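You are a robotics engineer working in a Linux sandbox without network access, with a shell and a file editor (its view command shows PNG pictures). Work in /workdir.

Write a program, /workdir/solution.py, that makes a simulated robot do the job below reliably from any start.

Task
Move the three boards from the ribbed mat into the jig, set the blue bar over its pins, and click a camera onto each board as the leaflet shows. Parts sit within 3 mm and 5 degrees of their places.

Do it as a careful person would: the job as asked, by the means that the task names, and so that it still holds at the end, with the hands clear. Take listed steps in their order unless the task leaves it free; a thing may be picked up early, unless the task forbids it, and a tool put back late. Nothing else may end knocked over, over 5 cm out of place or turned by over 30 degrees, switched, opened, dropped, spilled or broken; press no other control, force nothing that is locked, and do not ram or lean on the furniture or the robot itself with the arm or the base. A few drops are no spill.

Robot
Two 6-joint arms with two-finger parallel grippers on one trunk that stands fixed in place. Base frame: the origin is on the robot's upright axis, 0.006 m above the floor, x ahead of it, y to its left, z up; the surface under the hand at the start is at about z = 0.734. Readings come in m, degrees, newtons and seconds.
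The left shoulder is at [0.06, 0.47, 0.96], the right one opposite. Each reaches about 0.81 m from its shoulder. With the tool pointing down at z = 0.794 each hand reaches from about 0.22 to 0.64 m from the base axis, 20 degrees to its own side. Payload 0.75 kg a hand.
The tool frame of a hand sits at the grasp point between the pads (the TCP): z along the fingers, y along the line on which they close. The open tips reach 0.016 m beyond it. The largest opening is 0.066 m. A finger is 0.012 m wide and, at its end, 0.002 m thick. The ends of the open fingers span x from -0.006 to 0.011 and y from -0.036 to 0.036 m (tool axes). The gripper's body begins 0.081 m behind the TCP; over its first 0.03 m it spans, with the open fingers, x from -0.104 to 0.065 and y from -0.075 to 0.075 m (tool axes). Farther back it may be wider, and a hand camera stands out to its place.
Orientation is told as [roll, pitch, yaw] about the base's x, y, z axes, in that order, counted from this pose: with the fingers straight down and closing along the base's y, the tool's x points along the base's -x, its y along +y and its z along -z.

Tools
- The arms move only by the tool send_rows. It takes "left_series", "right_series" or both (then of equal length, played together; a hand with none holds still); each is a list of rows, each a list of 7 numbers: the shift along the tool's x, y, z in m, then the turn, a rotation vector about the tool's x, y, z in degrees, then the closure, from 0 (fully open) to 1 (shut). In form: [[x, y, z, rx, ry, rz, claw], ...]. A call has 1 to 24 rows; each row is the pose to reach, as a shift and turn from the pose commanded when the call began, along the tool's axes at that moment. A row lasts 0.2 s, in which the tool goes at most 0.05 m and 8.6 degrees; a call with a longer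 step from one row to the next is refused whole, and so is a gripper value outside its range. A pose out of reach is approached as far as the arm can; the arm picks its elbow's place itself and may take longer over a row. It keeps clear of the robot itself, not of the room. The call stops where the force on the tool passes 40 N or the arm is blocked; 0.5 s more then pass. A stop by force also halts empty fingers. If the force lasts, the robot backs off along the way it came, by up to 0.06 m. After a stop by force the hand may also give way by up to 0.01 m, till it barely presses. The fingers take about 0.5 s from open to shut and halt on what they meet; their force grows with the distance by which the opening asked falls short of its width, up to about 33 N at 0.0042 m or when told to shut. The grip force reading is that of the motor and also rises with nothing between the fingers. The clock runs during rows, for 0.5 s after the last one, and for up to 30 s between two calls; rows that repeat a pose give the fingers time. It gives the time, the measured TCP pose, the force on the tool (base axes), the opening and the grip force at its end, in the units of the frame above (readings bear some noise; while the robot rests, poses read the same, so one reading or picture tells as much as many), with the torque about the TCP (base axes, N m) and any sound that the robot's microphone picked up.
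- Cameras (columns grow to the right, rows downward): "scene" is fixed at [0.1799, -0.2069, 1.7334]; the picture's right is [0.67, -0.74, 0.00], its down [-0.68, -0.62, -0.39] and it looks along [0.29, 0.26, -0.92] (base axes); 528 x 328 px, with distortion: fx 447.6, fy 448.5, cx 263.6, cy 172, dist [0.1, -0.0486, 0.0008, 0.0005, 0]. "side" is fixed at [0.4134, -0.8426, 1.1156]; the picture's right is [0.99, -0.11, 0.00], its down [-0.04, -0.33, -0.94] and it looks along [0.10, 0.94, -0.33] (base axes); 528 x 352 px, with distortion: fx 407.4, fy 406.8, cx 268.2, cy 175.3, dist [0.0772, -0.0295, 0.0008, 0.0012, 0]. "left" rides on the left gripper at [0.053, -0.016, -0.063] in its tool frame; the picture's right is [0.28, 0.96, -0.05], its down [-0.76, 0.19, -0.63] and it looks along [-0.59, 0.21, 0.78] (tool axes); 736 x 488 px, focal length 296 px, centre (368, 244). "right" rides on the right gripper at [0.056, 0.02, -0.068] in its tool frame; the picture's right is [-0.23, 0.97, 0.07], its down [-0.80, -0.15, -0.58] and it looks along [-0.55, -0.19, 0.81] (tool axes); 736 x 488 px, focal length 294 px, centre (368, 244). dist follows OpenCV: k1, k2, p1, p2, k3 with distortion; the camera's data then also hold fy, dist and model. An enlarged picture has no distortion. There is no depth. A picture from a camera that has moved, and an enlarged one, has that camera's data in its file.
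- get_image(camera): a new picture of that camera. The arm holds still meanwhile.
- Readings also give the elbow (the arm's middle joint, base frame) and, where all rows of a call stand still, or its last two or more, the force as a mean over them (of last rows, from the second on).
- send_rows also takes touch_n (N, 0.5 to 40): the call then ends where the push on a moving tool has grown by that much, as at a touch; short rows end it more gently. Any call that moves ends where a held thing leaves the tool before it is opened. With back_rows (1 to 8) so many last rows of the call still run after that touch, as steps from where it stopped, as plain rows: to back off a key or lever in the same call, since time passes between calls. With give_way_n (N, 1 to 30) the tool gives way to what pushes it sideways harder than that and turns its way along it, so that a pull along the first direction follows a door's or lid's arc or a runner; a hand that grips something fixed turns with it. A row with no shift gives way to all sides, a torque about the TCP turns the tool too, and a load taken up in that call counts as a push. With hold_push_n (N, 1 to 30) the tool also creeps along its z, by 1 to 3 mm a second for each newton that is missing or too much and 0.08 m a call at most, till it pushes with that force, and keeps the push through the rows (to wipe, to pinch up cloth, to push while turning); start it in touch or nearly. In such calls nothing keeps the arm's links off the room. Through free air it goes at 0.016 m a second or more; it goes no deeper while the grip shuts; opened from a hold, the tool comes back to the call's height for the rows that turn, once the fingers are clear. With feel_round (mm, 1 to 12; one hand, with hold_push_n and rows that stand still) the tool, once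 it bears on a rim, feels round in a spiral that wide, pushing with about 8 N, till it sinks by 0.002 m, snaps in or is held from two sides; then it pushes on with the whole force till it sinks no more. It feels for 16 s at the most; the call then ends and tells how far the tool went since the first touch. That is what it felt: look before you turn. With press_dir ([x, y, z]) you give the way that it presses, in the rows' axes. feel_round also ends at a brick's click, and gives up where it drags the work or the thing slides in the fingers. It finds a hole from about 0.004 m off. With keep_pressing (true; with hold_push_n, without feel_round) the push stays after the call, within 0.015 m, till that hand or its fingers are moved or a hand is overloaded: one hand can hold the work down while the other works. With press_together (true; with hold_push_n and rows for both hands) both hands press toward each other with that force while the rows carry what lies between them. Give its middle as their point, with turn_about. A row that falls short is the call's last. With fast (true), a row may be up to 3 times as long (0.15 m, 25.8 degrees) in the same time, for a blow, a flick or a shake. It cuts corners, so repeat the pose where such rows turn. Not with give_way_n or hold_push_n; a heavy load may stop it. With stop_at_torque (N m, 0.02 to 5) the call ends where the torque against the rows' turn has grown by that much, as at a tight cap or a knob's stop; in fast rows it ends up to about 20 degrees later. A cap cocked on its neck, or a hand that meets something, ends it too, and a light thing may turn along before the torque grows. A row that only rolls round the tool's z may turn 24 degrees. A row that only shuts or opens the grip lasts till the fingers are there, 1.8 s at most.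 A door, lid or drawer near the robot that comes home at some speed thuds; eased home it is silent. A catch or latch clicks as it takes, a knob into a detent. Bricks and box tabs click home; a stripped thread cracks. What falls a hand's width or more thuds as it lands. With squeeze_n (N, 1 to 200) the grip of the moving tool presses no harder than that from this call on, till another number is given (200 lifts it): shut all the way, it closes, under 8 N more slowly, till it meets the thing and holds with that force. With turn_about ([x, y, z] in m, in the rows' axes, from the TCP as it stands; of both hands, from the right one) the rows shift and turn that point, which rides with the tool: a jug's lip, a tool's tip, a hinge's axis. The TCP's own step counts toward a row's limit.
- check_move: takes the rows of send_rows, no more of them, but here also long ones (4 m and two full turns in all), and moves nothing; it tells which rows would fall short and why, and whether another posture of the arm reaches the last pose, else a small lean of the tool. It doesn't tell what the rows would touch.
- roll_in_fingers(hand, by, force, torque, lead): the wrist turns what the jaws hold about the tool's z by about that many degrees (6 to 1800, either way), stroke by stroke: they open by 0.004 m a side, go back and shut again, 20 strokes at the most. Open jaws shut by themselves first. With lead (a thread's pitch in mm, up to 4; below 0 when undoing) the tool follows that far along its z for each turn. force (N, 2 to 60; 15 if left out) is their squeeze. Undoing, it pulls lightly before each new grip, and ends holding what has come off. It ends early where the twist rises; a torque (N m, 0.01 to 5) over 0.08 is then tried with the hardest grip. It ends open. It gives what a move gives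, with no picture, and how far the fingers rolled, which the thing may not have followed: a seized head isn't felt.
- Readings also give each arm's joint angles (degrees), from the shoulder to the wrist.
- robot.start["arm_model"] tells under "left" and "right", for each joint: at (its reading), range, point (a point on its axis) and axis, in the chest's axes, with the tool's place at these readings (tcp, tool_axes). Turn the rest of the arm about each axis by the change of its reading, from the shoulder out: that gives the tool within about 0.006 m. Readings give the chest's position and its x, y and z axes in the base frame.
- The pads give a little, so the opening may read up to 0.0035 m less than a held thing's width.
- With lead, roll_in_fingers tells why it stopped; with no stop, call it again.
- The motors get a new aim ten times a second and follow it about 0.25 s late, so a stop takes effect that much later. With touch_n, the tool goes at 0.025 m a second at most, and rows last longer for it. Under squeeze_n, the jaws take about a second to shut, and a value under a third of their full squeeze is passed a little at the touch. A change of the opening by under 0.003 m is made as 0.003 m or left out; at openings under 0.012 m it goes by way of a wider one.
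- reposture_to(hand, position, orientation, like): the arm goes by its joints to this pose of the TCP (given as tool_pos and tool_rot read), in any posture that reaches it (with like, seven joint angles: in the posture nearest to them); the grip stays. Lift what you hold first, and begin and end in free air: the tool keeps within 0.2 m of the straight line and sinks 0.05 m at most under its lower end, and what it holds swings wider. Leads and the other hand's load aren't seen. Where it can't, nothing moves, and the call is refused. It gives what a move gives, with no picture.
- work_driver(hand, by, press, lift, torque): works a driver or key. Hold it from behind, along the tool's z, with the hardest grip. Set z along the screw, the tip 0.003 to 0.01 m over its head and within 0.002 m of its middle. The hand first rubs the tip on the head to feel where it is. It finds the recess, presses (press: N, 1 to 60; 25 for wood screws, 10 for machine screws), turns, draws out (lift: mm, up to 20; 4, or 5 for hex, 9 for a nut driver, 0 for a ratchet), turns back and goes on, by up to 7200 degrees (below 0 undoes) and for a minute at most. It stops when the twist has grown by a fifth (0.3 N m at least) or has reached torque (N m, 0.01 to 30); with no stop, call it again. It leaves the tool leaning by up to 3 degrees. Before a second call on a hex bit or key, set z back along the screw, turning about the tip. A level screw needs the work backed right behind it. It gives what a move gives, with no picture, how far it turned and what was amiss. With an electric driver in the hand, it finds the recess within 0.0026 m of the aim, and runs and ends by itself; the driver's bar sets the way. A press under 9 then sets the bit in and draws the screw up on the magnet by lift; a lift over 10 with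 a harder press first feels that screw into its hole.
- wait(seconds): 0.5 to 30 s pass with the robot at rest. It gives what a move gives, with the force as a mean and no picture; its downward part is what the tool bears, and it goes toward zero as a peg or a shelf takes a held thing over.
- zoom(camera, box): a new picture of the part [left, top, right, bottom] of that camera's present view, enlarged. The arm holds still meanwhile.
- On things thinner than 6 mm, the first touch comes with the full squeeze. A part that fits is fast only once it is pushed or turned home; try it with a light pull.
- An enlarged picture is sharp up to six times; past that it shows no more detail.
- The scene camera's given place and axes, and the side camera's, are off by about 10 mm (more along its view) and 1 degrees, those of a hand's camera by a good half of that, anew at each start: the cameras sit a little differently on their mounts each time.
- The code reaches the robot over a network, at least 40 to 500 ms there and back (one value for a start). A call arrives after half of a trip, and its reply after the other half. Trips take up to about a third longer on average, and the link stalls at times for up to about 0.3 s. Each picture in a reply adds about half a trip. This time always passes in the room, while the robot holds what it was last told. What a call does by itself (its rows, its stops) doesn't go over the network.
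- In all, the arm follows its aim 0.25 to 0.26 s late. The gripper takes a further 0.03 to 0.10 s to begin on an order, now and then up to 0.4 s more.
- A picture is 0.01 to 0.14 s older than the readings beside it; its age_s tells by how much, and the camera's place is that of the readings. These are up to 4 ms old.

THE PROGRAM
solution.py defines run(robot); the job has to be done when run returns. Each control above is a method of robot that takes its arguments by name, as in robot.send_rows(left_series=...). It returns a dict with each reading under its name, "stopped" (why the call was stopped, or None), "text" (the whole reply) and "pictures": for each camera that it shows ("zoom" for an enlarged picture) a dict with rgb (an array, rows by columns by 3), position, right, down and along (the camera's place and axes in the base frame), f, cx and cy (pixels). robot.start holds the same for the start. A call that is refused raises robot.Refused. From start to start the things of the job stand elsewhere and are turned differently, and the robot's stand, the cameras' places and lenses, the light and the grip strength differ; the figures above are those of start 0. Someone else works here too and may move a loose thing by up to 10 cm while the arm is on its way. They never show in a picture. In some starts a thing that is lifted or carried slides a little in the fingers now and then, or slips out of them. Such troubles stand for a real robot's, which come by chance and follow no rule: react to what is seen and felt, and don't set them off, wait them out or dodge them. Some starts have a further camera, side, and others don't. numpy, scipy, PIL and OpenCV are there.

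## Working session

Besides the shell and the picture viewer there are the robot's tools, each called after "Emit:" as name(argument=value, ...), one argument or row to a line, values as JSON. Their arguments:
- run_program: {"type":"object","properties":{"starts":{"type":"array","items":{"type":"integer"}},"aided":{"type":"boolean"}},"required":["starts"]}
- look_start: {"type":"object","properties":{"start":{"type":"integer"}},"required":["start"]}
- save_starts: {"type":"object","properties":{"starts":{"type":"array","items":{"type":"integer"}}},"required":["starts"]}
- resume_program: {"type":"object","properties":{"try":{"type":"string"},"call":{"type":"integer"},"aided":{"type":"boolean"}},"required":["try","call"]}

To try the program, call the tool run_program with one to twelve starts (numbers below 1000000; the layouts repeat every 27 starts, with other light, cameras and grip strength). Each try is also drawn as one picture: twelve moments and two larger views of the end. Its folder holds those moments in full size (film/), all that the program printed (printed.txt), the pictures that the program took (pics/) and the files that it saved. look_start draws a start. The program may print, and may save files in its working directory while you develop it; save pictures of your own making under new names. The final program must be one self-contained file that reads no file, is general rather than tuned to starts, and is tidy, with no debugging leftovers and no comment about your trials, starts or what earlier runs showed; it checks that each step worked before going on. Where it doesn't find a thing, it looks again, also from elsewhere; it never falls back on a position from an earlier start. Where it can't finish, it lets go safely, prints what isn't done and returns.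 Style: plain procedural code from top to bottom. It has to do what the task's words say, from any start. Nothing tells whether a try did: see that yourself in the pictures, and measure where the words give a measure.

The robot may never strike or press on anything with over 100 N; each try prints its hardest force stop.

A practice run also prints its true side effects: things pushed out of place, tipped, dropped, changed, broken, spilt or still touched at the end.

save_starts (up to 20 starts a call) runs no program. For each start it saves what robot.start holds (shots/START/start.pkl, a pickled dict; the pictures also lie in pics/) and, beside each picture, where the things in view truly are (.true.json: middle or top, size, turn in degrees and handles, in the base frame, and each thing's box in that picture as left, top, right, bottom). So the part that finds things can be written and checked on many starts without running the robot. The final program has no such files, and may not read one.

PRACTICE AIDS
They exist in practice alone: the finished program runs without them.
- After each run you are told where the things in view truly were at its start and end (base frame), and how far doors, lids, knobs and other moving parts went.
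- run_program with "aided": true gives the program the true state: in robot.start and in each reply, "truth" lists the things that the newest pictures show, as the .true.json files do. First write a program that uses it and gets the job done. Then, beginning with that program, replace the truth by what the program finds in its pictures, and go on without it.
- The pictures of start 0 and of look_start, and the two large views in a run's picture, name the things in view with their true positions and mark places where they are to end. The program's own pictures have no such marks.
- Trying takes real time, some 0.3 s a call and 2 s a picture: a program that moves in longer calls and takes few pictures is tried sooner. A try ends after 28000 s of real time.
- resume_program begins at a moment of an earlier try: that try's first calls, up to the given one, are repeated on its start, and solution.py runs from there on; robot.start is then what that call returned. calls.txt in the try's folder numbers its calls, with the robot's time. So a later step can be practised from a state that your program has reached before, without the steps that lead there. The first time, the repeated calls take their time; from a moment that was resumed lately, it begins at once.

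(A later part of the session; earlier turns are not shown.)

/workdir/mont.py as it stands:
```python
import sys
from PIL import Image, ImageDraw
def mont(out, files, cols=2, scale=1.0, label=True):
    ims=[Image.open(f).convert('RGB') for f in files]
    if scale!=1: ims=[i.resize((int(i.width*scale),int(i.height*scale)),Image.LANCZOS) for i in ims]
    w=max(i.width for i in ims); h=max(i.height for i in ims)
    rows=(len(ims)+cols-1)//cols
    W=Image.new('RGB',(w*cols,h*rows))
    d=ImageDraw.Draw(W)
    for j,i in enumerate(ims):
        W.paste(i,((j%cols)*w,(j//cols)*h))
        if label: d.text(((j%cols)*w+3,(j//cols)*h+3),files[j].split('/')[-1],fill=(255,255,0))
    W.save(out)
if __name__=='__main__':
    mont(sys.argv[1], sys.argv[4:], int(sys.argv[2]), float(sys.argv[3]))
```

```bash
cd /workdir && sed -n 420,720p job.py
```

```text
    out = np.clip(np.hypot(x, y) - 0.25 * height, 260, 560 - 0.2 * height)
    open_to(arm, WIDEST)
    travel(cell, arm, facing @ pose((out, arm["mount"][1, 3] * height / 120, 0)) @ DOWN)
    return arm


def survey(cell, wanted, points, reach, side=None):
    """Looks round one point after another till the wanted number of each kind is known; tells whether it is."""
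    for point in np.array(points):
        if all(len(things_of(cell, kind)) >= count for kind, count in wanted):
            break
        arm = overlook(cell, side or ("left" if point[1] > 0 else "right"), point, min(reach + 80, 280))
        centre, coarseness = pose((*point, cell["bench"])), 1.5 if reach > 150 else 1
        view = look(arm, apply(centre, corners_of((-reach - 15, reach + 15) * 2 + (0, 15))))
        for kind, count in wanted:
            for posture, top in product(postures(kind), kind["tops"] if "jig" in cell else kind["tops"][:1]):
                if len(things_of(cell, kind)) < count:
                    shape, grain = posture["stages"][0]
                    guesses = scan(view, shape, raised(centre, top), reach, 180, grain * coarseness, 2 * count)
                    discover(cell, arm, view, posture, guesses, count)
            if kind["name"] == "board" and "jig" in cell:
                discover(cell, arm, view, kind, tumbled_boards(view, cell["bench"]), count)
    return all(len(things_of(cell, kind)) >= count for kind, count in wanted)


def search(cell, kind, count, place, side=None):
    """Looks for that many further things of the kind at the place and all round it; gives those found."""
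    known = len(things_of(cell, kind))
    steps = [*sorted(product((0, -1.3, 1.3), repeat=2), key=norm), *product((-.4, .4), repeat=2)]
    points = place[:2, 3] + kind["field"] * np.array(steps)
    survey(cell, [(kind, known + count)], np.maximum(points, (PAST_PLATFORM, -np.inf)), kind["field"], side)
    return things_of(cell, kind)[known:]


def at_hand(cell, kind):
    """The things of the kind to go on with; if one is missing, the bench is first searched for it from two heights."""
    known = things_of(cell, kind)
    if len(usable(known)) < kind["needed"]:
        for reach in 2 * kind["field"], 1.3 * kind["field"]:
            survey(cell, [(kind, len(known) + 1)], BENCH_POINTS, reach)
    return things_of(cell, kind)[len(known):] or [thing for thing in usable(known) if "seat" not in thing]


# ---------------------------------------------------------------- taking, carrying and letting go


def approach(cell, arm, thing, grip):
    """Brings the open hand to just above its grip on the thing, looking at the thing anew at each stop."""
    open_to(arm, WIDEST)
    travel(cell, arm, aloft(cell, thing["place"] @ backed_off(grip, 70)))
    locate(arm, thing, 32, 10)
    glide(arm, plumb(arm, thing["place"], backed_off(grip, 40)))
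    locate(arm, thing, 8)
    open_to(arm, max(thing["kind"]["opening"], 24))
    glide(arm, plumb(arm, thing["place"], raised(grip, 16)))
    locate(arm, thing, 4)
    close_in(arm, plumb(arm, thing["place"], raised(grip, 10)), 1.5, 3)
    locate(arm, thing, 2, 2)
    found = crosswise_edges(arm, thing)
    if found.sum() < 0.4 * len(found) - 1:
        raise Mishap(f"the end of the {thing['kind']['name']} was not seen where it was expected")


def grasp(cell, arm, thing, grip):
    kind, tilt = thing["kind"], eased(cell, arm["side"], thing, thing["place"], grip[None])[1][0]
    approach(cell, arm, thing, tilt @ grip)
    if doubles(cell, thing, 0):
        raise Mishap(f"that {kind['name']} is seated already")
    before = thing["place"]
    set_opening(arm, kind["opening"])
    for height, *play in kind["grip_stops"]:
        close_in(arm, plumb(arm, thing["place"], raised(tilt @ grip, height)), *play)
        if in_sight(arm, thing):
            locate(arm, thing, 3)
    if (inv(before) @ thing["place"])[2, 2] < 0.998:
        raise Mishap(f"a finger has tipped the {kind['name']}")
    set_opening(arm, 0, squeeze_n=kind["squeeze"])
    thing.update(grip=inv(thing["place"]) @ arm["hand"], side=arm["side"])
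    if snapped(arm):
        raise Mishap("the camera snapped in under the closing fingers")
    check_hold(arm, thing)


def point_at(cell, arm, thing, touches):
    """Brings the shut fingers over the thing, for that touch with which the arm can press best; gives their goal."""
    hand = touches[np.argmin(strain(cell, arm["side"], thing, thing["place"], touches))]
    approach(cell, arm, thing, raised(hand, 4))
    set_opening(arm, 0)
    return plumb(arm, thing["place"], hand)


def hemmed_in(thing, way):
    """Tells whether the thing lies so near the robot's platform that even the best way to grip it is barred."""
    room = clearance(thing["place"] @ [way["grip"]], hand_points(WIDEST), [PLATFORM])[0]
    return "grip" not in thing and way["cost"] > 100 and room < 0


def drag_out(cell, arm, thing):
    """Draws the thing to the nearest free spot under the tips of the shut fingers."""
    spots, cramped = free_spots(cell, thing)
    ways = (spots - thing["place"])[:, :2]
    shift = pose((*ways[np.argmin(cramped + norm(ways * (5, 0, 0, .05), axis=(1, 2))), :, 3], 0))
    sink(arm, point_at(cell, arm, thing, ON_TOP))
    lower(arm, 15, 5)
    bear_down(arm, 5)
    send(arm, between(arm["aim"], shift @ arm["aim"], 5))
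    thing["place"] = shift @ thing["place"]


def off_centre(thing, seat):
    """A camera that lies beside its seat leaves no room for the outer finger, so the grip is shifted to sweep it in."""
    x, y, _ = (inv(thing["place"]) @ seat)[:3, 3]
    beside = thing["kind"]["name"] == "camera" and abs(x) < 12 and 2.5 < abs(y) < 9
    return pose((0, 1.3 * np.sign(y) * beside, 0))


def holds(arm, thing):
    return abs(arm["width"] - thing["kind"]["width"] + 1) < 3.5


def squared(grip):
    """The grip once the fingers have centred the thing and turned it square to themselves."""
    held = inv(grip)
    turn = np.degrees(np.cross(held[:3, 1], (0, np.sign(held[1, 1]), 0)))
    return inv(pose(held[:3, 3] * (1, 0, 1), turn) @ pose(turn=turn_of(held)))


def check_hold(arm, thing):
    """Measures how the thing has slid or turned between the fingers, as far as they don't hide it."""
    if not holds(arm, thing):
        raise Mishap(f"the {thing['kind']['name']} is not in the fingers")
    along, swings = thing["grip"][0, 3], sorted(range(-28, 29, 7), key=abs)
    for _ in range(2):
        guesses = [arm["hand"] @ pose(turn=(0, swing, 0)) @ inv(squared(thing["grip"])) for swing in swings]
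        thing["place"] = guesses[0]
        if in_sight(arm, thing):
            locate(arm, thing, (5, 1.2), 2, guesses=guesses)
            if crosswise_edges(arm, thing).sum() < 6:
                thing["place"] = thing["place"] @ pose(((inv(thing["place"]) @ arm["hand"])[0, 3] - along, 0, 0))
        thing["grip"] = inv(thing["place"]) @ arm["hand"]
        if norm(turn_of(inv(guesses[0]) @ thing["place"])) < 5:
            break


def carry(cell, arm, thing, goal):
    kind, grip = thing["kind"], thing["grip"]
    load = apply(inv(grip), outline_points(kind))
    travel(cell, arm, aloft(cell, goal @ grip, kind["travel"]), kind["travel"], load)


def turn_over(cell, arm, bar):
    """Gives a fallen bar a quarter turn in the air, where the other hand takes it from above."""
    taker, (kind, turn) = cell["arms"][OTHER[arm["side"]]], bar["kind"]["righted"]
    giving = inv(turn) @ bar["grip"]
    grip = next(grip for grip in kind["grips"] if grip[0, 3] * giving[0, 3] < 0)
    yaw = 90 + 90 * np.sign(giving[1, 2] * SHOULDERS[arm["side"]][1])
    carry(cell, arm, bar, pose((400, 0, cell["bench"] + 170), (0, 0, yaw)) @ inv(turn))
    check_hold(arm, bar)
    held = dict(bar)
    bar.update(kind=kind, place=bar["place"] @ turn)
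    try:
        grasp(cell, taker, bar, grip)
    except Mishap:
        bar.update(held)
        set_opening(taker, WIDEST)
        glide(taker, raised(taker["hand"], 70))
        raise
    set_opening(arm, kind["release"])
    glide(arm, arm["hand"] @ pose((0, 0, -70)))


def snapped(arm):
    """Tells whether a plug was heard to snap in, and not to pop out again."""
    return arm["heard"].rfind("snap") > arm["heard"].rfind("pop")


def let_go(arm, thing):
    """Opens and lifts the fingers; beside a snapped camera they slide back first, or they might lift its board."""
    bear_down(arm, 0)
    grip = thing.pop("grip")
    thing.update(place=arm["hand"] @ inv(grip), misses=0)
    (loosen if thing["kind"] is CAMERA_ON_BOARD else set_opening)(arm, thing["kind"]["release"])
    if snapped(arm):
        glide(arm, thing["place"] @ pose((-8, 0, 0)) @ grip)
    elif "way_out" in thing["kind"]:
        glide(arm, thing["place"] @ thing["kind"]["way_out"] @ grip)
    glide(arm, raised(arm["hand"], 30))


def set_down(cell, arm, thing, spot):
    way = thing["kind"]["way_down"]
    carry(cell, arm, thing, spot @ way[0])
    glide(arm, *(spot @ step @ thing["grip"] for step in way))
    if not lower(arm, 80, 5):
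        raise Mishap("the bench was not felt")
    let_go(arm, thing)
    thing["relays"] = thing.get("relays", 0) + 1


def put_down(cell, arm, thing, favoured=()):
    """Sets the held thing down where the arm can do so with ease: at a favoured place, else on the bare bench."""
    spots, costs = free_spots(cell, thing)
    spots, costs = np.array([*favoured, *spots]), np.r_[np.zeros(len(favoured)), costs + 5]
    costs += strain(cell, arm["side"], thing, spots, thing["grip"], thing["kind"]["way_down"])
    set_down(cell, arm, thing, spots[costs.argmin()])


def put_aside(cell, arm, thing):
    """Lays the held thing out of the way; a camera goes back to its rest if the middle of that is free."""
    name, favoured = thing["kind"]["name"], []
    for rest in things_of(cell, REST):
        if name == "camera" and all(distance(other["place"], rest["place"]) > 20 for other in things_of(cell, CAMERA)):
            favoured = [rest["place"] @ pose(turn=(0, 0, yaw)) @ pose((4, 0, 0)) for yaw in range(0, 360, 10)]
    put_down(cell, arm, thing, favoured)
    thing["aside"] = True
    print(f"A {name} was put aside.")


# ---------------------------------------------------------------- seating


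def seat_offset(arm, thing, jig, seat, reach):
    """How the thing lies to its seat, both seen from where the hand stands."""
    if "grip" in thing:
        check_hold(arm, thing)
    else:
        locate(arm, thing, reach)
    locate(arm, jig, reach, 2 + reach / 5, thing)
    return inv(jig["place"] @ seat) @ thing["place"]


def on_seat(cell, arm, thing, seat, askew=5):
    """Tells whether the thing is seen to lie on its seat by itself, turned by less than askew."""
    thing["place"] = cell["jig"]["place"] @ seat
    set_opening(arm, WIDEST)
    try:
        offset = seat_offset(arm, thing, cell["jig"], seat, 16)
    except Mishap:
        return False
    aside = offset[:2, 3] / np.maximum(thing["kind"]["slack"][:2], 2.5)
    return norm(aside) < 1 and offset[2, 3] < min(thing["kind"]["proud"] + 0.8, 3) and norm(turn_of(offset)) < askew


def hand_above(cell, thing):
    """Brings the handier arm close above the seated thing, from where it is measured best; gives that arm."""
    way = plan(cell, thing, [thing["seat"]])
    arm, hand = use(cell, way["side"]), thing["place"] @ way["grip"]
    travel(cell, arm, aloft(cell, hand))
    glide(arm, raised(hand, 35))
    return arm


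def check_seat(cell, arm, thing, seat, askew=5):
    if not on_seat(cell, arm, thing, seat, askew):
        raise Mishap(f"the {thing['kind']['name']} is not seen on its seat")


def tilted_seat(cell, thing, seat):
    """The seat, tilted where that brings it within the arm's reach."""
    place = cell["jig"]["place"] @ seat
    return seat @ eased(cell, thing["side"], thing, place, thing["grip"][None], thing["kind"]["way_in"])[1][0]


def lookout(cell, arm, thing, place):
    """Where to carry the thing, near the place, so that it and the fingers leave much of the jig in view."""
    jig, view = cell["jig"], blank_view(arm)
    hide_thing(view, thing)
    shifts, shown = np.array(list(product((0, -40, -80), range(-80, 81, 40), [0]))), []
    hands = aloft(cell, np.array([pose(shift) @ place @ thing["grip"] for shift in shifts]), thing["kind"]["travel"])
    for camera in hands @ arm["mount"]:
        edges = shape_from(apply(inv(jig["place"]), camera[:3, 3]), jig["kind"]["stages"][0][0], jig["kind"])
        shown.append(count_shown({**view, "pose": camera}, jig["place"], edges))
    merits = np.minimum(shown, 300) - norm(shifts, axis=1) / 2 + 10 * np.minimum(spare_reach(arm["side"], hands), 5)
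    return pose(shifts[np.argsort(-merits)[2 * thing.get("misses", 0) % 7]]) @ place


def bring_over(cell, arm, thing, seat):
    """Takes the held thing to just above its seat, directly if it all but lies there; gives the seat as reachable."""
    kind, jig = thing["kind"], cell["jig"]
    if distance(jig["place"] @ seat, thing["place"]) < 35:
        offset, under_bar = seat_offset(arm, thing, jig, seat, 32), "covers" in kind
        if under_bar or norm(offset[:3, 3]) < 9 and norm(turn_of(offset)) < 25:
            goal, height = tilted_seat(cell, thing, seat), kind["descent"][0] + 3
            glide(arm, raised(arm["hand"], max(height - offset[2, 3], 0)),
                  plumb(arm, jig["place"], raised(goal, height) @ thing["grip"]))
            seat_offset(arm, thing, jig, seat, 8)
            return goal
    entry = jig["place"] @ tilted_seat(cell, thing, seat) @ kind["way_in"][0]
    carry(cell, arm, thing, lookout(cell, arm, thing, entry))
    seat_offset(arm, thing, jig, seat, 32 + 10 * thing.get("misses", 0))
    goal = tilted_seat(cell, thing, seat)
    carry(cell, arm, thing, jig["place"] @ goal @ kind["way_in"][0])
    for steps, reach in (kind["way_in"][:1], 14), (kind["way_in"][1:], 8):
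        glide(arm, *(plumb(arm, jig["place"], goal @ step @ thing["grip"]) for step in steps))
        seat_offset(arm, thing, jig, seat, reach)
    return goal


def hover(arm, thing, jig, seat, goal):
    """Brings the held thing to just above the goal, guided by the hand's camera."""
    kind = thing["kind"]
```

```bash
cd /workdir && sed -n 720,994p job.py
```

```text
    kind = thing["kind"]
    for height in kind["descent"]:
        play = kind["play"] + (height - kind["descent"][-1]) / 5
        close_in(arm, plumb(arm, jig["place"], raised(goal, height) @ thing["grip"]), play, 2)
        seat_offset(arm, thing, jig, seat, 2)


def press_home(arm, thing, jig, seat, aim, vigour):
    """Presses the held thing down at the aim; tells whether it is seen to touch its seat."""
    kind, hand = thing["kind"], plumb(arm, jig["place"], raised(aim, -0.5) @ thing["grip"])
    for force, radius in kind["seating"]:
        sink(arm, hand)
        bear_down(arm, vigour * force)
        if radius:
            rattle(arm, vigour * radius)
        offset = seat_offset(arm, thing, jig, seat, 3)
        ends = apply(offset, corners_of(kind["boxes"][0]) * (.8, .8, 0))[:, 2].reshape(2, -1).min(1) / kind["proud"]
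        *aside, turned = np.divide([*offset[:2, 3], yaw_of(offset)], kind["slack"])
        if snapped(arm) or min(ends) < 1 and max(ends) < 3 and max(norm(aside), abs(turned)) < vigour:
            return True
    return False


def ease_off(arm, thing):
    bear_down(arm, 0)
    glide(arm, raised(arm["hand"], thing["kind"]["descent"][0]))


def land(arm, thing, jig, seat, goal):
    """Sets the held thing on its seat; where it misses or sticks, with more vigour and, for the bar, shifted along."""
    for vigour, probe in (1, 0), (1.2, 1), (1.4, -1), (1.6, 2):
        aim = goal @ pose((probe * thing["kind"]["probing"] * thing["grip"][0, 0], 0, 0))
        hover(arm, thing, jig, seat, aim)
        if press_home(arm, thing, jig, seat, aim, vigour):
            return
        ease_off(arm, thing)
    raise Mishap(f"the {thing['kind']['name']} does not go home")


def set_in(cell, arm, thing, seat):
    land(arm, thing, cell["jig"], seat, bring_over(cell, arm, thing, seat))
    let_go(arm, thing)
    check_seat(cell, arm, thing, seat)


def click(arm, forces):
    """Presses harder and harder till a camera's plug is heard to snap in."""
    for force in forces:
        if not snapped(arm):
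            bear_down(arm, force)


def tamp(cell, arm, camera):
    """Presses a camera that lies on its socket home."""
    touch(arm, point_at(cell, arm, camera, ON_FLEX))
    click(arm, (5, 10, 15, 20, 26, 32))
    bear_down(arm, 0)
    glide(arm, raised(arm["hand"], 30))
    if not snapped(arm):
        raise Mishap("the camera did not snap in")


def press_back(cell, arm, board):
    """Presses a board that has ridden up back into its slot; tells whether it is then seen to lie there."""
    try:
        sink(arm, point_at(cell, arm, board, ON_SHIELD))
        bear_down(arm, 10)
        bear_down(arm, 0)
    except Mishap as mishap:
        print("Trying again, as", mishap)
    glide(arm, raised(arm["hand"], 30))
    return on_seat(cell, arm, board, board["seat"])


def lay_on(arm, camera, jig, seat, goal):
    """Sets the held camera on its socket; a rolled hand would slide aside on the board, so it opens just above it."""
    roll = turn_of(goal)[0]
    hover(arm, camera, jig, seat, goal)
    hand = plumb(arm, jig["place"], pose((0, -roll / 32, 1)) @ goal @ camera["grip"])
    close_in(arm, raised(hand, 3.4), 0.6, 0.6)
    if abs(roll) < PRESSING_ROLL:
        nudge(arm, hand, free=False)
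    else:
        loosen(arm, camera["kind"]["release"])


def click_on(cell, arm, camera, seat):
    """Presses the held camera into its socket; where the grip can't do that, lays it there and presses from above."""
    jig, goal = cell["jig"], bring_over(cell, arm, camera, seat)
    camera["kind"] = CAMERA_ON_BOARD
    if abs(turn_of(goal)[0]) < PRESSING_ROLL:
        land(arm, camera, jig, seat, goal)
        click(arm, (8, 13, 18))
        if not snapped(arm):
            ease_off(arm, camera)
            seat_offset(arm, camera, jig, seat, 4)
    if not snapped(arm):
        lay_on(arm, camera, jig, seat, goal)
    let_go(arm, camera)
    if not snapped(arm):
        check_seat(cell, arm, camera, seat, 3)
        tamp(cell, arm, camera)


# ---------------------------------------------------------------- one thing, from where it lies to its seat


def deliver(cell, arm, thing, way):
    """Takes the held thing along the planned way."""
    if "seat" in way:
        (click_on if thing["kind"]["name"] == "camera" else set_in)(cell, arm, thing, way["seat"])
    elif "spot" in way:
        set_down(cell, arm, thing, way["spot"])
    elif "righted" in thing["kind"]:
        turn_over(cell, arm, thing)
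    elif "way_out" in thing["kind"]:
        put_down(cell, arm, thing)
        thing["kind"] = CAMERA
    else:
        put_aside(cell, arm, thing)


def recover(cell, arm, thing):
    """Gets the hand clear after a mishap and looks for the thing if it is lost; lists what there is to go on with."""
    kind = thing["kind"]
    if "grip" in thing and (snapped(arm) or arm["stops"] > 1 or not holds(arm, thing)):
        let_go(arm, thing)
    withdraw(cell, arm, kind["travel"])
    take_aim(arm)
    if "grip" in thing:
        thing.update(place=arm["hand"] @ inv(thing["grip"]), misses=thing.get("misses", 0) + 1)
    if "grip" in thing or snapped(arm):
        return [thing]
    cell["things"] = [other for other in cell["things"] if other is not thing]
    found = search(cell, CAMERA_ON_BOARD if kind["name"] == "camera" else kind, 1, thing["place"], arm["side"])
    if not found:
        print(f"A {kind['name']} was not found again near where it was lost.")
    return found


def bring(cell, kind, seats, chosen=()):
    """Brings the chosen thing, or the handiest of the kind, to one of the seats; gives that thing."""
    arm, thing, upset, fumbles = None, None, False, 0
    for _ in range(TRIES):
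        try:
            if upset:
                chosen, upset = recover(cell, arm, thing), False
                if snapped(arm):
                    thing.update(seat=seats[0], side=arm["side"])
                    return thing
            if kind is CAMERA and chosen and fumbles > 4:
                print("A camera that can't be picked up is left lying.")
                chosen[0]["aside"], fumbles = True, 0
            if sum(one["knocks"] for one in cell["arms"].values()) > MOST_KNOCKS:
                break
            things = usable(chosen) or at_hand(cell, kind)
            if not things:
                break
            way, thing = min(((plan(cell, one, seats), one) for one in things), key=lambda pair: pair[0]["cost"])
            arm, upset, fumbles = use(cell, way["side"]), True, fumbles + 1
            arm["heard"] = ""
            if hemmed_in(thing, way):
                drag_out(cell, arm, thing)
                continue
            if way["cost"] > 1e5:
                raise Mishap(f"the {kind['name']} is out of reach")
            if "grip" not in thing:
                grasp(cell, arm, thing, off_centre(thing, cell["jig"]["place"] @ seats[0]) @ way["grip"])
            fumbles = 0
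            deliver(cell, arm, thing, way)
            if "seat" in way:
                thing["seat"] = way["seat"]
                return thing
            chosen, upset = [thing], False
        except Mishap as mishap:
            print("Trying again, as", mishap)
    raise Mishap(f"no {kind['name']} could be put in its place")


# ---------------------------------------------------------------- the job


def settled(jig, thing):
    """The thing, with the very place where it was seen to lie as its seat."""
    seen = inv(jig["place"]) @ thing["place"]
    thing["seat"] = pose((*seen[:2, 3], thing["seat"][2, 3]), (0, 0, yaw_of(seen)))
    return thing


def loaded_jig(boards, bars, detailed):
    """The jig with its seated things, which hide some of its edges and add theirs; fine ones of the detailed boards."""
    edges = [JIG_EDGES] + [moved(BOARD_ROUGH, board["seat"]) for board in boards]
    return {**JIG, "covers": [(thing["seat"], box) for thing in boards + bars for box in thing["kind"]["boxes"]],
            "stages": [(np.vstack(edges + [moved(BAR_EDGES[::3], bar["seat"]) for bar in bars]), 2),
                       (np.vstack(edges + [moved(BOARD_FINE, board["seat"]) for board in detailed]), .6)]}


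def set_up(cell):
    """Calibrates the hand cameras and finds the things on the bench, and from them its height."""
    for arm in cell["arms"].values():
        take_aim(arm)
        park(cell, arm)
    for side, arm in cell["arms"].items():
        elsewhere = (overlook(cell, side, point, 200) for point in np.array(BENCH_POINTS[:5]))
        if not calibrate(arm) and not any(map(calibrate, elsewhere)):
            raise Mishap(f"the {side} fingers were not made out")
    needed = [(BOARD, 3), (JIG, 1), (BAR, 1)]
    survey(cell, needed + [(REST, 1)], BENCH_POINTS, 300)
    if not survey(cell, needed, BENCH_POINTS, 150):
        raise Mishap("not all things were found")
    cell["jig"] = things_of(cell, JIG)[0]
    cell["bench"] = np.mean([thing["place"][2, 3] - thing["kind"]["tops"][0] for thing in cell["things"]])
    cell["floor"] = (np.eye(4), (-2000, 2000, -2000, 2000, 0, cell["bench"]))
    cell["fixed"] += [cell["floor"], (cell["jig"]["place"], BEHIND_JIG)]
    for board, ahead in product(things_of(cell, BOARD), (0, 60)):
        cell["fixed"].append((pose((ahead, 0, 0)) @ board["place"], MAT_UNDER_BOARD))


def work(cell, undone):
    """The leaflet's steps in their order; each is struck off the list once it is seen to be done."""
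    jig, boards = cell["jig"], []
    for number, seat in enumerate(IN_SLOT, 1):
        boards.append(settled(jig, bring(cell, BOARD, [seat])))
        jig["kind"] = loaded_jig(boards, [], boards)
        undone.remove(f"board {number}")
    bar = settled(jig, bring(cell, BAR, ON_PINS))
    undone.remove("the bar")
    for rest in things_of(cell, REST):
        search(cell, CAMERA, 4, rest["place"])
    for number, board in enumerate(boards, 1):
        jig["kind"] = loaded_jig(boards, [bar], [board])
        board["kind"] = {**BOARD, "covers": [(inv(board["seat"]) @ bar["seat"], BAR["boxes"][0])]}
        camera = bring(cell, CAMERA, [board["seat"] @ ON_BOARD])
        arm = cell["arms"][camera["side"]]
        if not on_seat(cell, arm, board, board["seat"]):
            undone += [f"board {number}", "the bar"]
            if not press_back(cell, arm, board):
                arm = cell["arms"][bring(cell, BOARD, [board["seat"]], [board])["side"]]
            undone.remove(f"board {number}")
        if on_seat(cell, arm, camera, camera["seat"]):
            undone.remove(f"camera {number}")
        if "the bar" in undone:
            jig["kind"] = loaded_jig(boards, [], boards)
            if not on_seat(cell, hand_above(cell, bar), bar, bar["seat"]):
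                bar = settled(jig, bring(cell, BAR, ON_PINS, [bar]))
            undone.remove("the bar")


def clear_hands(cell):
    """Puts down what is still held and takes both hands out of the way; tells whether they got there."""
    for _ in range(3):
        try:
            for thing in cell["things"]:
                if "grip" in thing and holds(cell["arms"][thing["side"]], thing):
                    put_aside(cell, cell["arms"][thing["side"]], thing)
            for arm in cell["arms"].values():
                park(cell, arm)
            return True
        except Mishap as mishap:
            print("Trying again, as", mishap)
    return False


def run(robot):
    arms = {side: make_arm(robot, side) for side in SHOULDERS}
    cell = {"arms": arms, "things": [], "bench": ROUGH_BENCH, "fixed": [PLATFORM]}
    undone = ["board 1", "board 2", "board 3", "the bar", "camera 1", "camera 2", "camera 3"]
    try:
        set_up(cell)
        work(cell, undone)
    except Mishap as mishap:
        print("Giving up, as", mishap)
    if not clear_hands(cell):
        undone.append("clearing the hands")
    print("Not done: " + ", ".join(undone) if undone else "Done.")
```

```bash
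cd /workdir && python mont.py v/a.png 3 0.7 keep/136_start2130/pics/c568.png keep/136_start2130/pics/c569.png keep/136_start2130/pics/c571.png keep/136_start2130/pics/c573.png keep/136_start2131/pics/c464.png keep/136_start2131/pics/c466.png keep/136_start2131/pics/c467.png keep/136_start2131/pics/c468.png keep/136_start2131/pics/c492.png; sed -n 560,580p keep/136_start2130/calls.txt | cut -c1-200; echo; sed -n 458,475p keep/136_start2131/calls.txt | cut -c1-200; ls runs 2>/dev/null | tail -3; ls
```

```text
560 1243.3 s send_rows
561 1245.4 s send_rows
562 1246.8 s send_rows
563 1249.5 s send_rows
564 1252.3 s send_rows
565 1253.2 s reposture_to
566 1258.8 s send_rows
567 1259.9 s send_rows
568 1260.0 s zoom
569 1267.3 s zoom
570 1270.6 s send_rows
571 1270.8 s zoom
572 1281.3 s send_rows
573 1281.5 s zoom
574 1285.7 s zoom
575 1286.4 s zoom
576 1287.1 s zoom
577 1287.7 s zoom
578 1289.3 s zoom
579 1290.1 s zoom
580 1290.7 s zoom

458 910.6 s send_rows
459 912.0 s send_rows
460 914.5 s send_rows
461 917.5 s send_rows
462 918.3 s reposture_to
463 920.5 s send_rows
464 920.5 s zoom
465 932.4 s send_rows
466 932.5 s zoom
467 933.0 s zoom
468 933.1 s zoom
469 933.6 s zoom
470 934.0 s zoom
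471 934.4 s zoom
472 934.9 s zoom
473 935.0 s zoom
474 935.5 s zoom
475 935.8 s zoom
136_start2133
136_start2134
136_start2135
__pycache__
adopt.py
ba.py
ba_board.py
board1.pkl
board2.pkl
boardC.pkl
boardC2.pkl
board_ref.png
brief.sh
build.py
dbg.py
dev.py
dry.py
e.py
e1.py
e2.py
e3.py
e4.py
e5.py
e6.py
ed.py
feas.py
feas2.py
fit_board.py
fit_fing.py
fit_jig.py
fit_mod.py
jig0.pkl
jig1.pkl
jigs.pkl
job.py
job_031.py
job_084.py
job_098.py
job_099.py
job_104.py
job_105.py
job_110.py
job_118.py
job_124.py
job_125.py
job_127.py
job_132.py
job_134.py
job_136.py
job_old.py
keep
kp.sh
lg.sh
lib.py
lint.py
lst.py
mod1.pkl
mont.py
mot.py
mot_084.py
mot_099.py
mot_104.py
mot_105.py
mot_118.py
mot_128.py
mot_132.py
mot_134.py
mot_136.py
mv.py
ov.py
pf2.py
pfit.py
pic.py
pics
places.pkl
redo.py
rel.py
runs
seed.py
shots
sm.py
solution.py
solution_118.py
solution_128.py
solution_134.py
solution_136.py
start0
stats.py
t.py
t1.py
t2.py
t3.py
t4.py
t_back.py
t_s.py
t_side.py
t_side2.py
t_side3.py
t_sing.py
t_sing2.py
t_sing3.py
t_tumb.py
t_tumb2.py
v
vis.py
vis_084.py
vis_099.py
vis_104.py
vis_105.py
vis_118.py
vis_128.py
vis_132.py
vis_134.py
vis_136.py
x.py
x_air.py
x_back.py
x_back2.py
x_drag.py
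x_drag2.py
x_lay.py
x_lost.py
x_mix.py
x_mix2.py
x_poke.py
x_pop.py
x_q3.py
x_rel.py
x_roll.py
x_see.py
x_setup.py
x_side.py
x_side2.py
x_slip.py
x_slip2.py
x_twist.py
x_work.py
```

View /workdir/v/a.png

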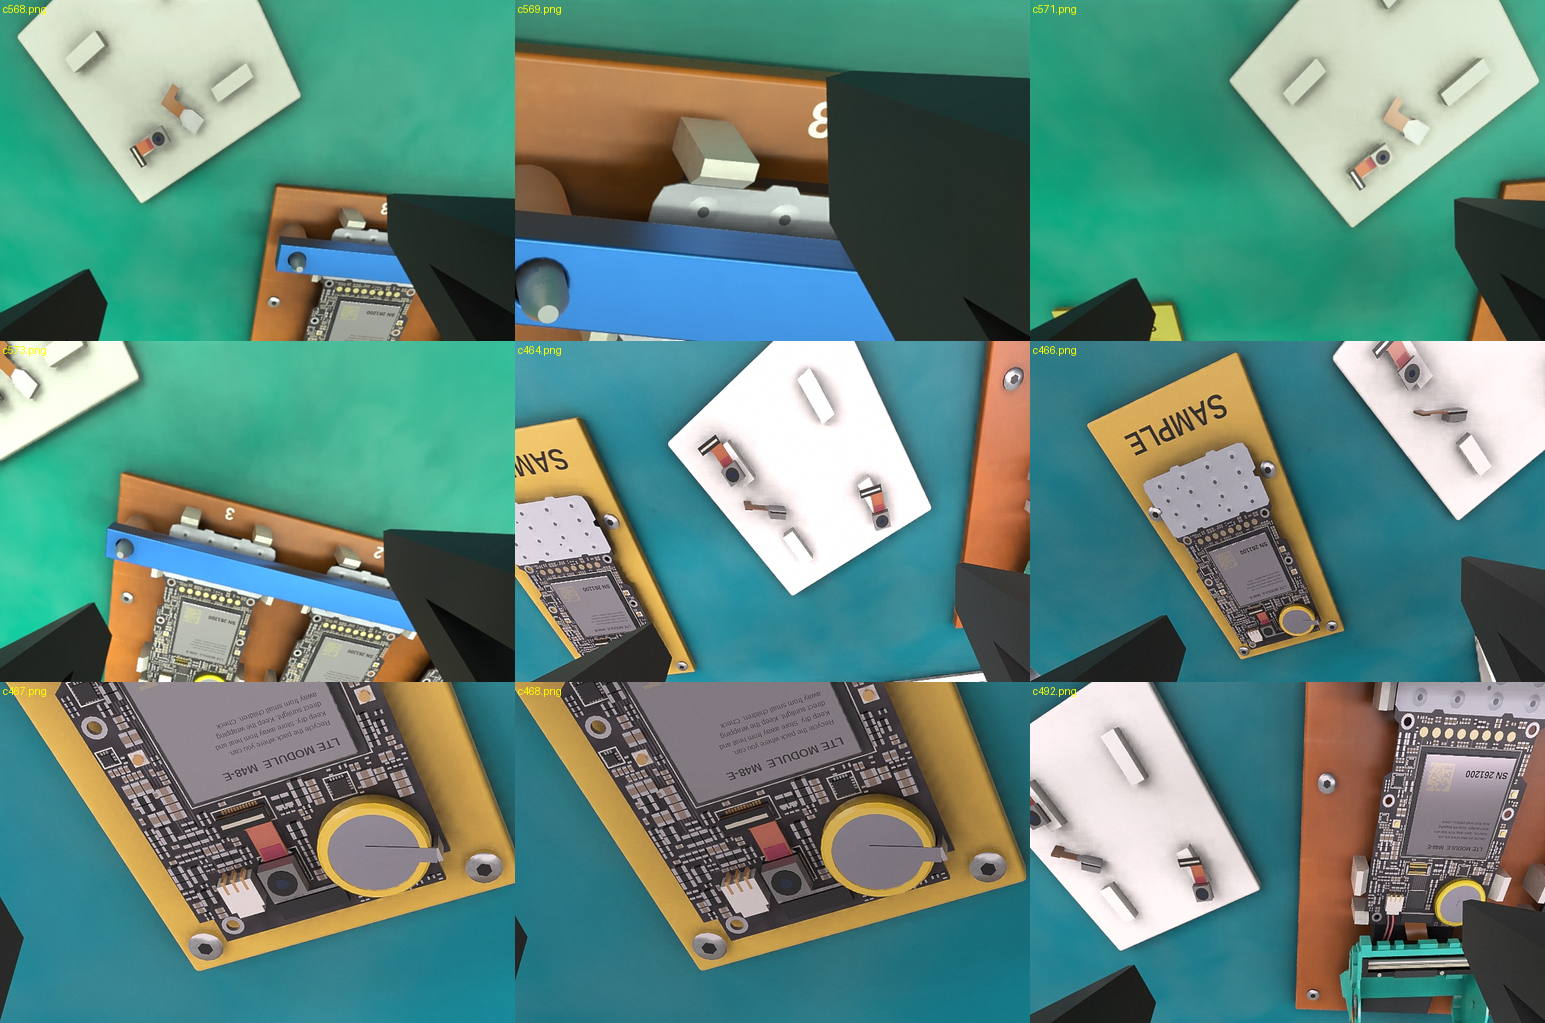

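```bash
cd /workdir && python - <<'E'
import cv2, numpy as np
def crop(f,x,y,r=60):
    im=cv2.imread(f); x=int(x/.7); y=int(y/.7)
    im=cv2.copyMakeBorder(im,r,r,r,r,cv2.BORDER_CONSTANT)
    return cv2.resize(im[y:y+2*r,x:x+2*r],None,fx=4,fy=4,interpolation=cv2.INTER_CUBIC)
a=[crop('keep/136_start2130/pics/c568.png',180,110),crop('keep/136_start2130/pics/c571.png',1405-1030,120),crop('keep/136_start2131/pics/c464.png',768-515,510-341)]
b=[crop('keep/136_start2131/pics/c466.png',1445-1030,414-341),crop('keep/136_start2131/pics/c492.png',1080-1030,858-682),np.zeros((480,480,3),np.uint8)]
cv2.imwrite('v/a.png',np.vstack([np.hstack(a),np.hstack(b)]))
E
cat t_side3.py; cat adopt.py; cat x_q3.py; cat build.py; ls runs/136_start2130 runs/136_start2131; ls keep | tr '\n' ' '; cat keep/136_start2130/printed.txt; cat keep/136_start2131/printed.txt
```

```text
import pickle, re, sys
from job import *
data=[]
for run in sys.argv[1:]:
  for l in open(f'keep/{run}/log.txt'):
    m=re.match(r'\s+#(\d+) c\d+ camera5 (approach|grasp|check_hold)',l)
    if m:
        v,k,g,r,t,_,p,s=pickle.load(open(f'keep/{run}/ov/{m[1]}.pkl','rb'))
        v['rgb']=np.float32(cv2.imdecode(v['rgb'],1)); v['open']=cv2.imdecode(v['open'],0); data.append((m[1],v,k,g,r,t))
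print('    ',' '.join(f'{d[0]:>3}' for d in data))
for name,gr,sway in (('base',(.5,.25),2),('sw1',(.5,.25),1),('sw.5',(.5,.25),.5),('fine',(.5,.15),1),('3st',(.5,.3,.15),1),('.35',(.35,.2),1)):
    print(name,' '.join(f"{100*home_in(v,{**k,'sway':sway,'stages':[(k['stages'][0][0],x) for x in gr]},g,r,t)[1]:3.0f}" for n,v,k,g,r,t in data))


def adopt(robot):
    """state from another start of the same layout: fresh lenses and mounts"""
    cell = restore(robot)
    for side, a in cell["arms"].items():
        a["lens"] = make_view(robot.get_image(camera=side)["pictures"][side])
        a["mount"] = inv(a["hand"]) @ a["lens"]["pose"]; a["heard"] = ""
        take_aim(a); open_to(a, WIDEST); set_opening(a, WIDEST); park(cell, a); calibrate(a)
    cell["things"] = [t for t in cell["things"] if t["kind"]["name"] != "camera"]
    return cell


def adopt(robot):
    """state from another start of the same layout: fresh lenses and mounts"""
    cell = restore(robot)
    for side, a in cell["arms"].items():
        a["lens"] = make_view(robot.get_image(camera=side)["pictures"][side])
        a["mount"] = inv(a["hand"]) @ a["lens"]["pose"]; a["heard"] = ""
        take_aim(a); open_to(a, WIDEST); set_opening(a, WIDEST); park(cell, a); calibrate(a)
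    cell["things"] = [t for t in cell["things"] if t["kind"]["name"] != "camera"]
    return cell


def _run(robot):
    print('Joints', robot.start['right_joint angles'])
    cell = adopt(robot)
    print('Joints', cell['arms']['right']['reply']['right_joint angles'])
    boards = sorted(things_of(cell, BOARD), key=lambda t: -t['seat'][1, 3]); bar = things_of(cell, BAR)[0]
    for b in boards[:2]: cell['things'].append({'kind': CAMERA, 'seat': b['seat'] @ ON_BOARD, 'place': cell['jig']['place'] @ b['seat'] @ ON_BOARD})
    for t in _search(cell, CAMERA_ON_BOARD, 2, things_of(cell, REST)[0]['place']):
        if t['kind'] is CAMERA_ON_BACK: t['aside'] = True
        else: t['kind'] = CAMERA
    camera = bring(cell, CAMERA, [boards[2]['seat'] @ ON_BOARD])
    print('Seated', on_seat(cell, cell['arms'][camera['side']], dict(camera), camera['seat']))
    clear_hands(cell)
import sys,base64,re
src=open('vis.py').read()+'\n\n'+open('mot.py').read().replace('from vis import *\n\n','')+'\n\n'+open('job.py').read().replace('from mot import *\n\n','')
for extra in sys.argv[1:]:
    if extra.endswith('.pkl'): src+=f"\n_STATE = {base64.b64encode(open(extra,'rb').read())!r}\n_CALL = {re.findall('[0-9]+',extra)[-1]}\n"
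    else: src+=open(extra).read()
open('solution.py','w').write(src); compile(src,'solution.py','exec'); print(len(src.split('\n')),'lines')
runs/136_start2130:
calls.txt
film
film.png
pics
printed.txt
solution.py

runs/136_start2131:
calls.txt
film
film.png
pics
printed.txt
solution.py
031_start10 031_start13 031_start14 031_start26 032_start13 032_start14 032_start15 032_start24 032_start26 032_start3 035_start12 035_start13 035_start15 035_start20 035_start24 035_start3 035_start6 035_start8 036_start12 037_start12 039_start0 039_start1 039_start15 039_start2 039_start24 039_start4 039_start5 039_start7 040_start12 041_start12 042_start12 043_start12 046_start12 051_start12 052_start29 052_start30 052_start31 052_start35 052_start40 052_start42 052_start51 052_start53 058_start11 058_start16 058_start17 058_start18 058_start19 058_start22 058_start30 058_start31 058_start40 058_start9 059_start11 061_start11 062_start11 063_start19 064_start19 065_start23 065_start25 065_start55 065_start57 065_start58 065_start59 065_start67 065_start69 065_start78 065_start80 067_start57 068_start57 069_start57 070_start78 071_start105 071_start107 071_start28 071_start39 071_start44 071_start50 071_start84 071_start85 071_start94 071_start96 072_start39 073_start84 080_start105 081_start96 082_start85 083_start94 084_start108 084_start110 084_start111 084_start112 084_start113 084_start116 084_start121 084_start123 084_start127 084_start128 084_start132 084_start134 085_start132 086_start123 088_start116 089_start108 089_start134 089_start143 089_start150 089_start159 090_start134 095_start134 097_start134 098_start134 099_start138 099_start139 099_start162 099_start163 099_start164 099_start167 099_start170 099_start173 099_start175 099_start177 099_start186 099_start188 101_start164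 102_start164 103_start170 104_start195 104_start196 104_start198 104_start199 104_start201 104_start203 104_start205 104_start206 104_start207 104_start208 104_start209 104_start210 105_start211 105_start212 105_start213 105_start214 105_start215 105_start216 105_start217 105_start219 105_start220 105_start224 105_start229 105_start231 121_start231 124_start1012 124_start1013 124_start1014 124_start1015 124_start1022 124_start1023 124_start1025 124_start1030 124_start1041 124_start1050 124_start1068 124_start1077 125_start1030 126_start1012 127_start1107 127_start1108 127_start1110 127_start1112 127_start1118 127_start1124 127_start1125 127_start1126 127_start1127 127_start1128 127_start1129 127_start1132 128_start2011 128_start2012 128_start2013 128_start2014 128_start2015 128_start2016 128_start2017 128_start2018 128_start2019 128_start2020 128_start2021 128_start2022 129_start2017 130_start2017 131_start1129 132_start2100 132_start2101 132_start2102 132_start2103 132_start2104 132_start2105 132_start2106 132_start2107 132_start2108 132_start2109 132_start2110 132_start2111 134_start2112 134_start2113 134_start2114 134_start2115 134_start2116 134_start2117 134_start2118 134_start2119 134_start2120 134_start2121 134_start2122 134_start2123 136_start2124 136_start2125 136_start2126 136_start2127 136_start2128 136_start2129 136_start2130 136_start2131 136_start2132 136_start2133 136_start2134 136_start2135 back search side_views.pkl tilt Trying again, as the board was not seen where it was expected
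Trying again, as the right arm was stopped: stopped in row 4 (right hand): the held thing left the tool; the commanded pose is now the measured one
Trying again, as the right arm was stopped: stopped in row 6 (right hand): the held thing left the tool; the commanded pose is now the measured one
A camera was not found again near where it was lost.
Done.
Trying again, as the board was not seen where it was expected
Trying again, as the jig was not seen where it was expected
Trying again, as the jig was not seen where it was expected
Trying again, as the right arm was stopped: stopped in row 12 (right hand): the held thing left the tool; the commanded pose is now the measured one
A camera was not found again near where it was lost.
Done.
```

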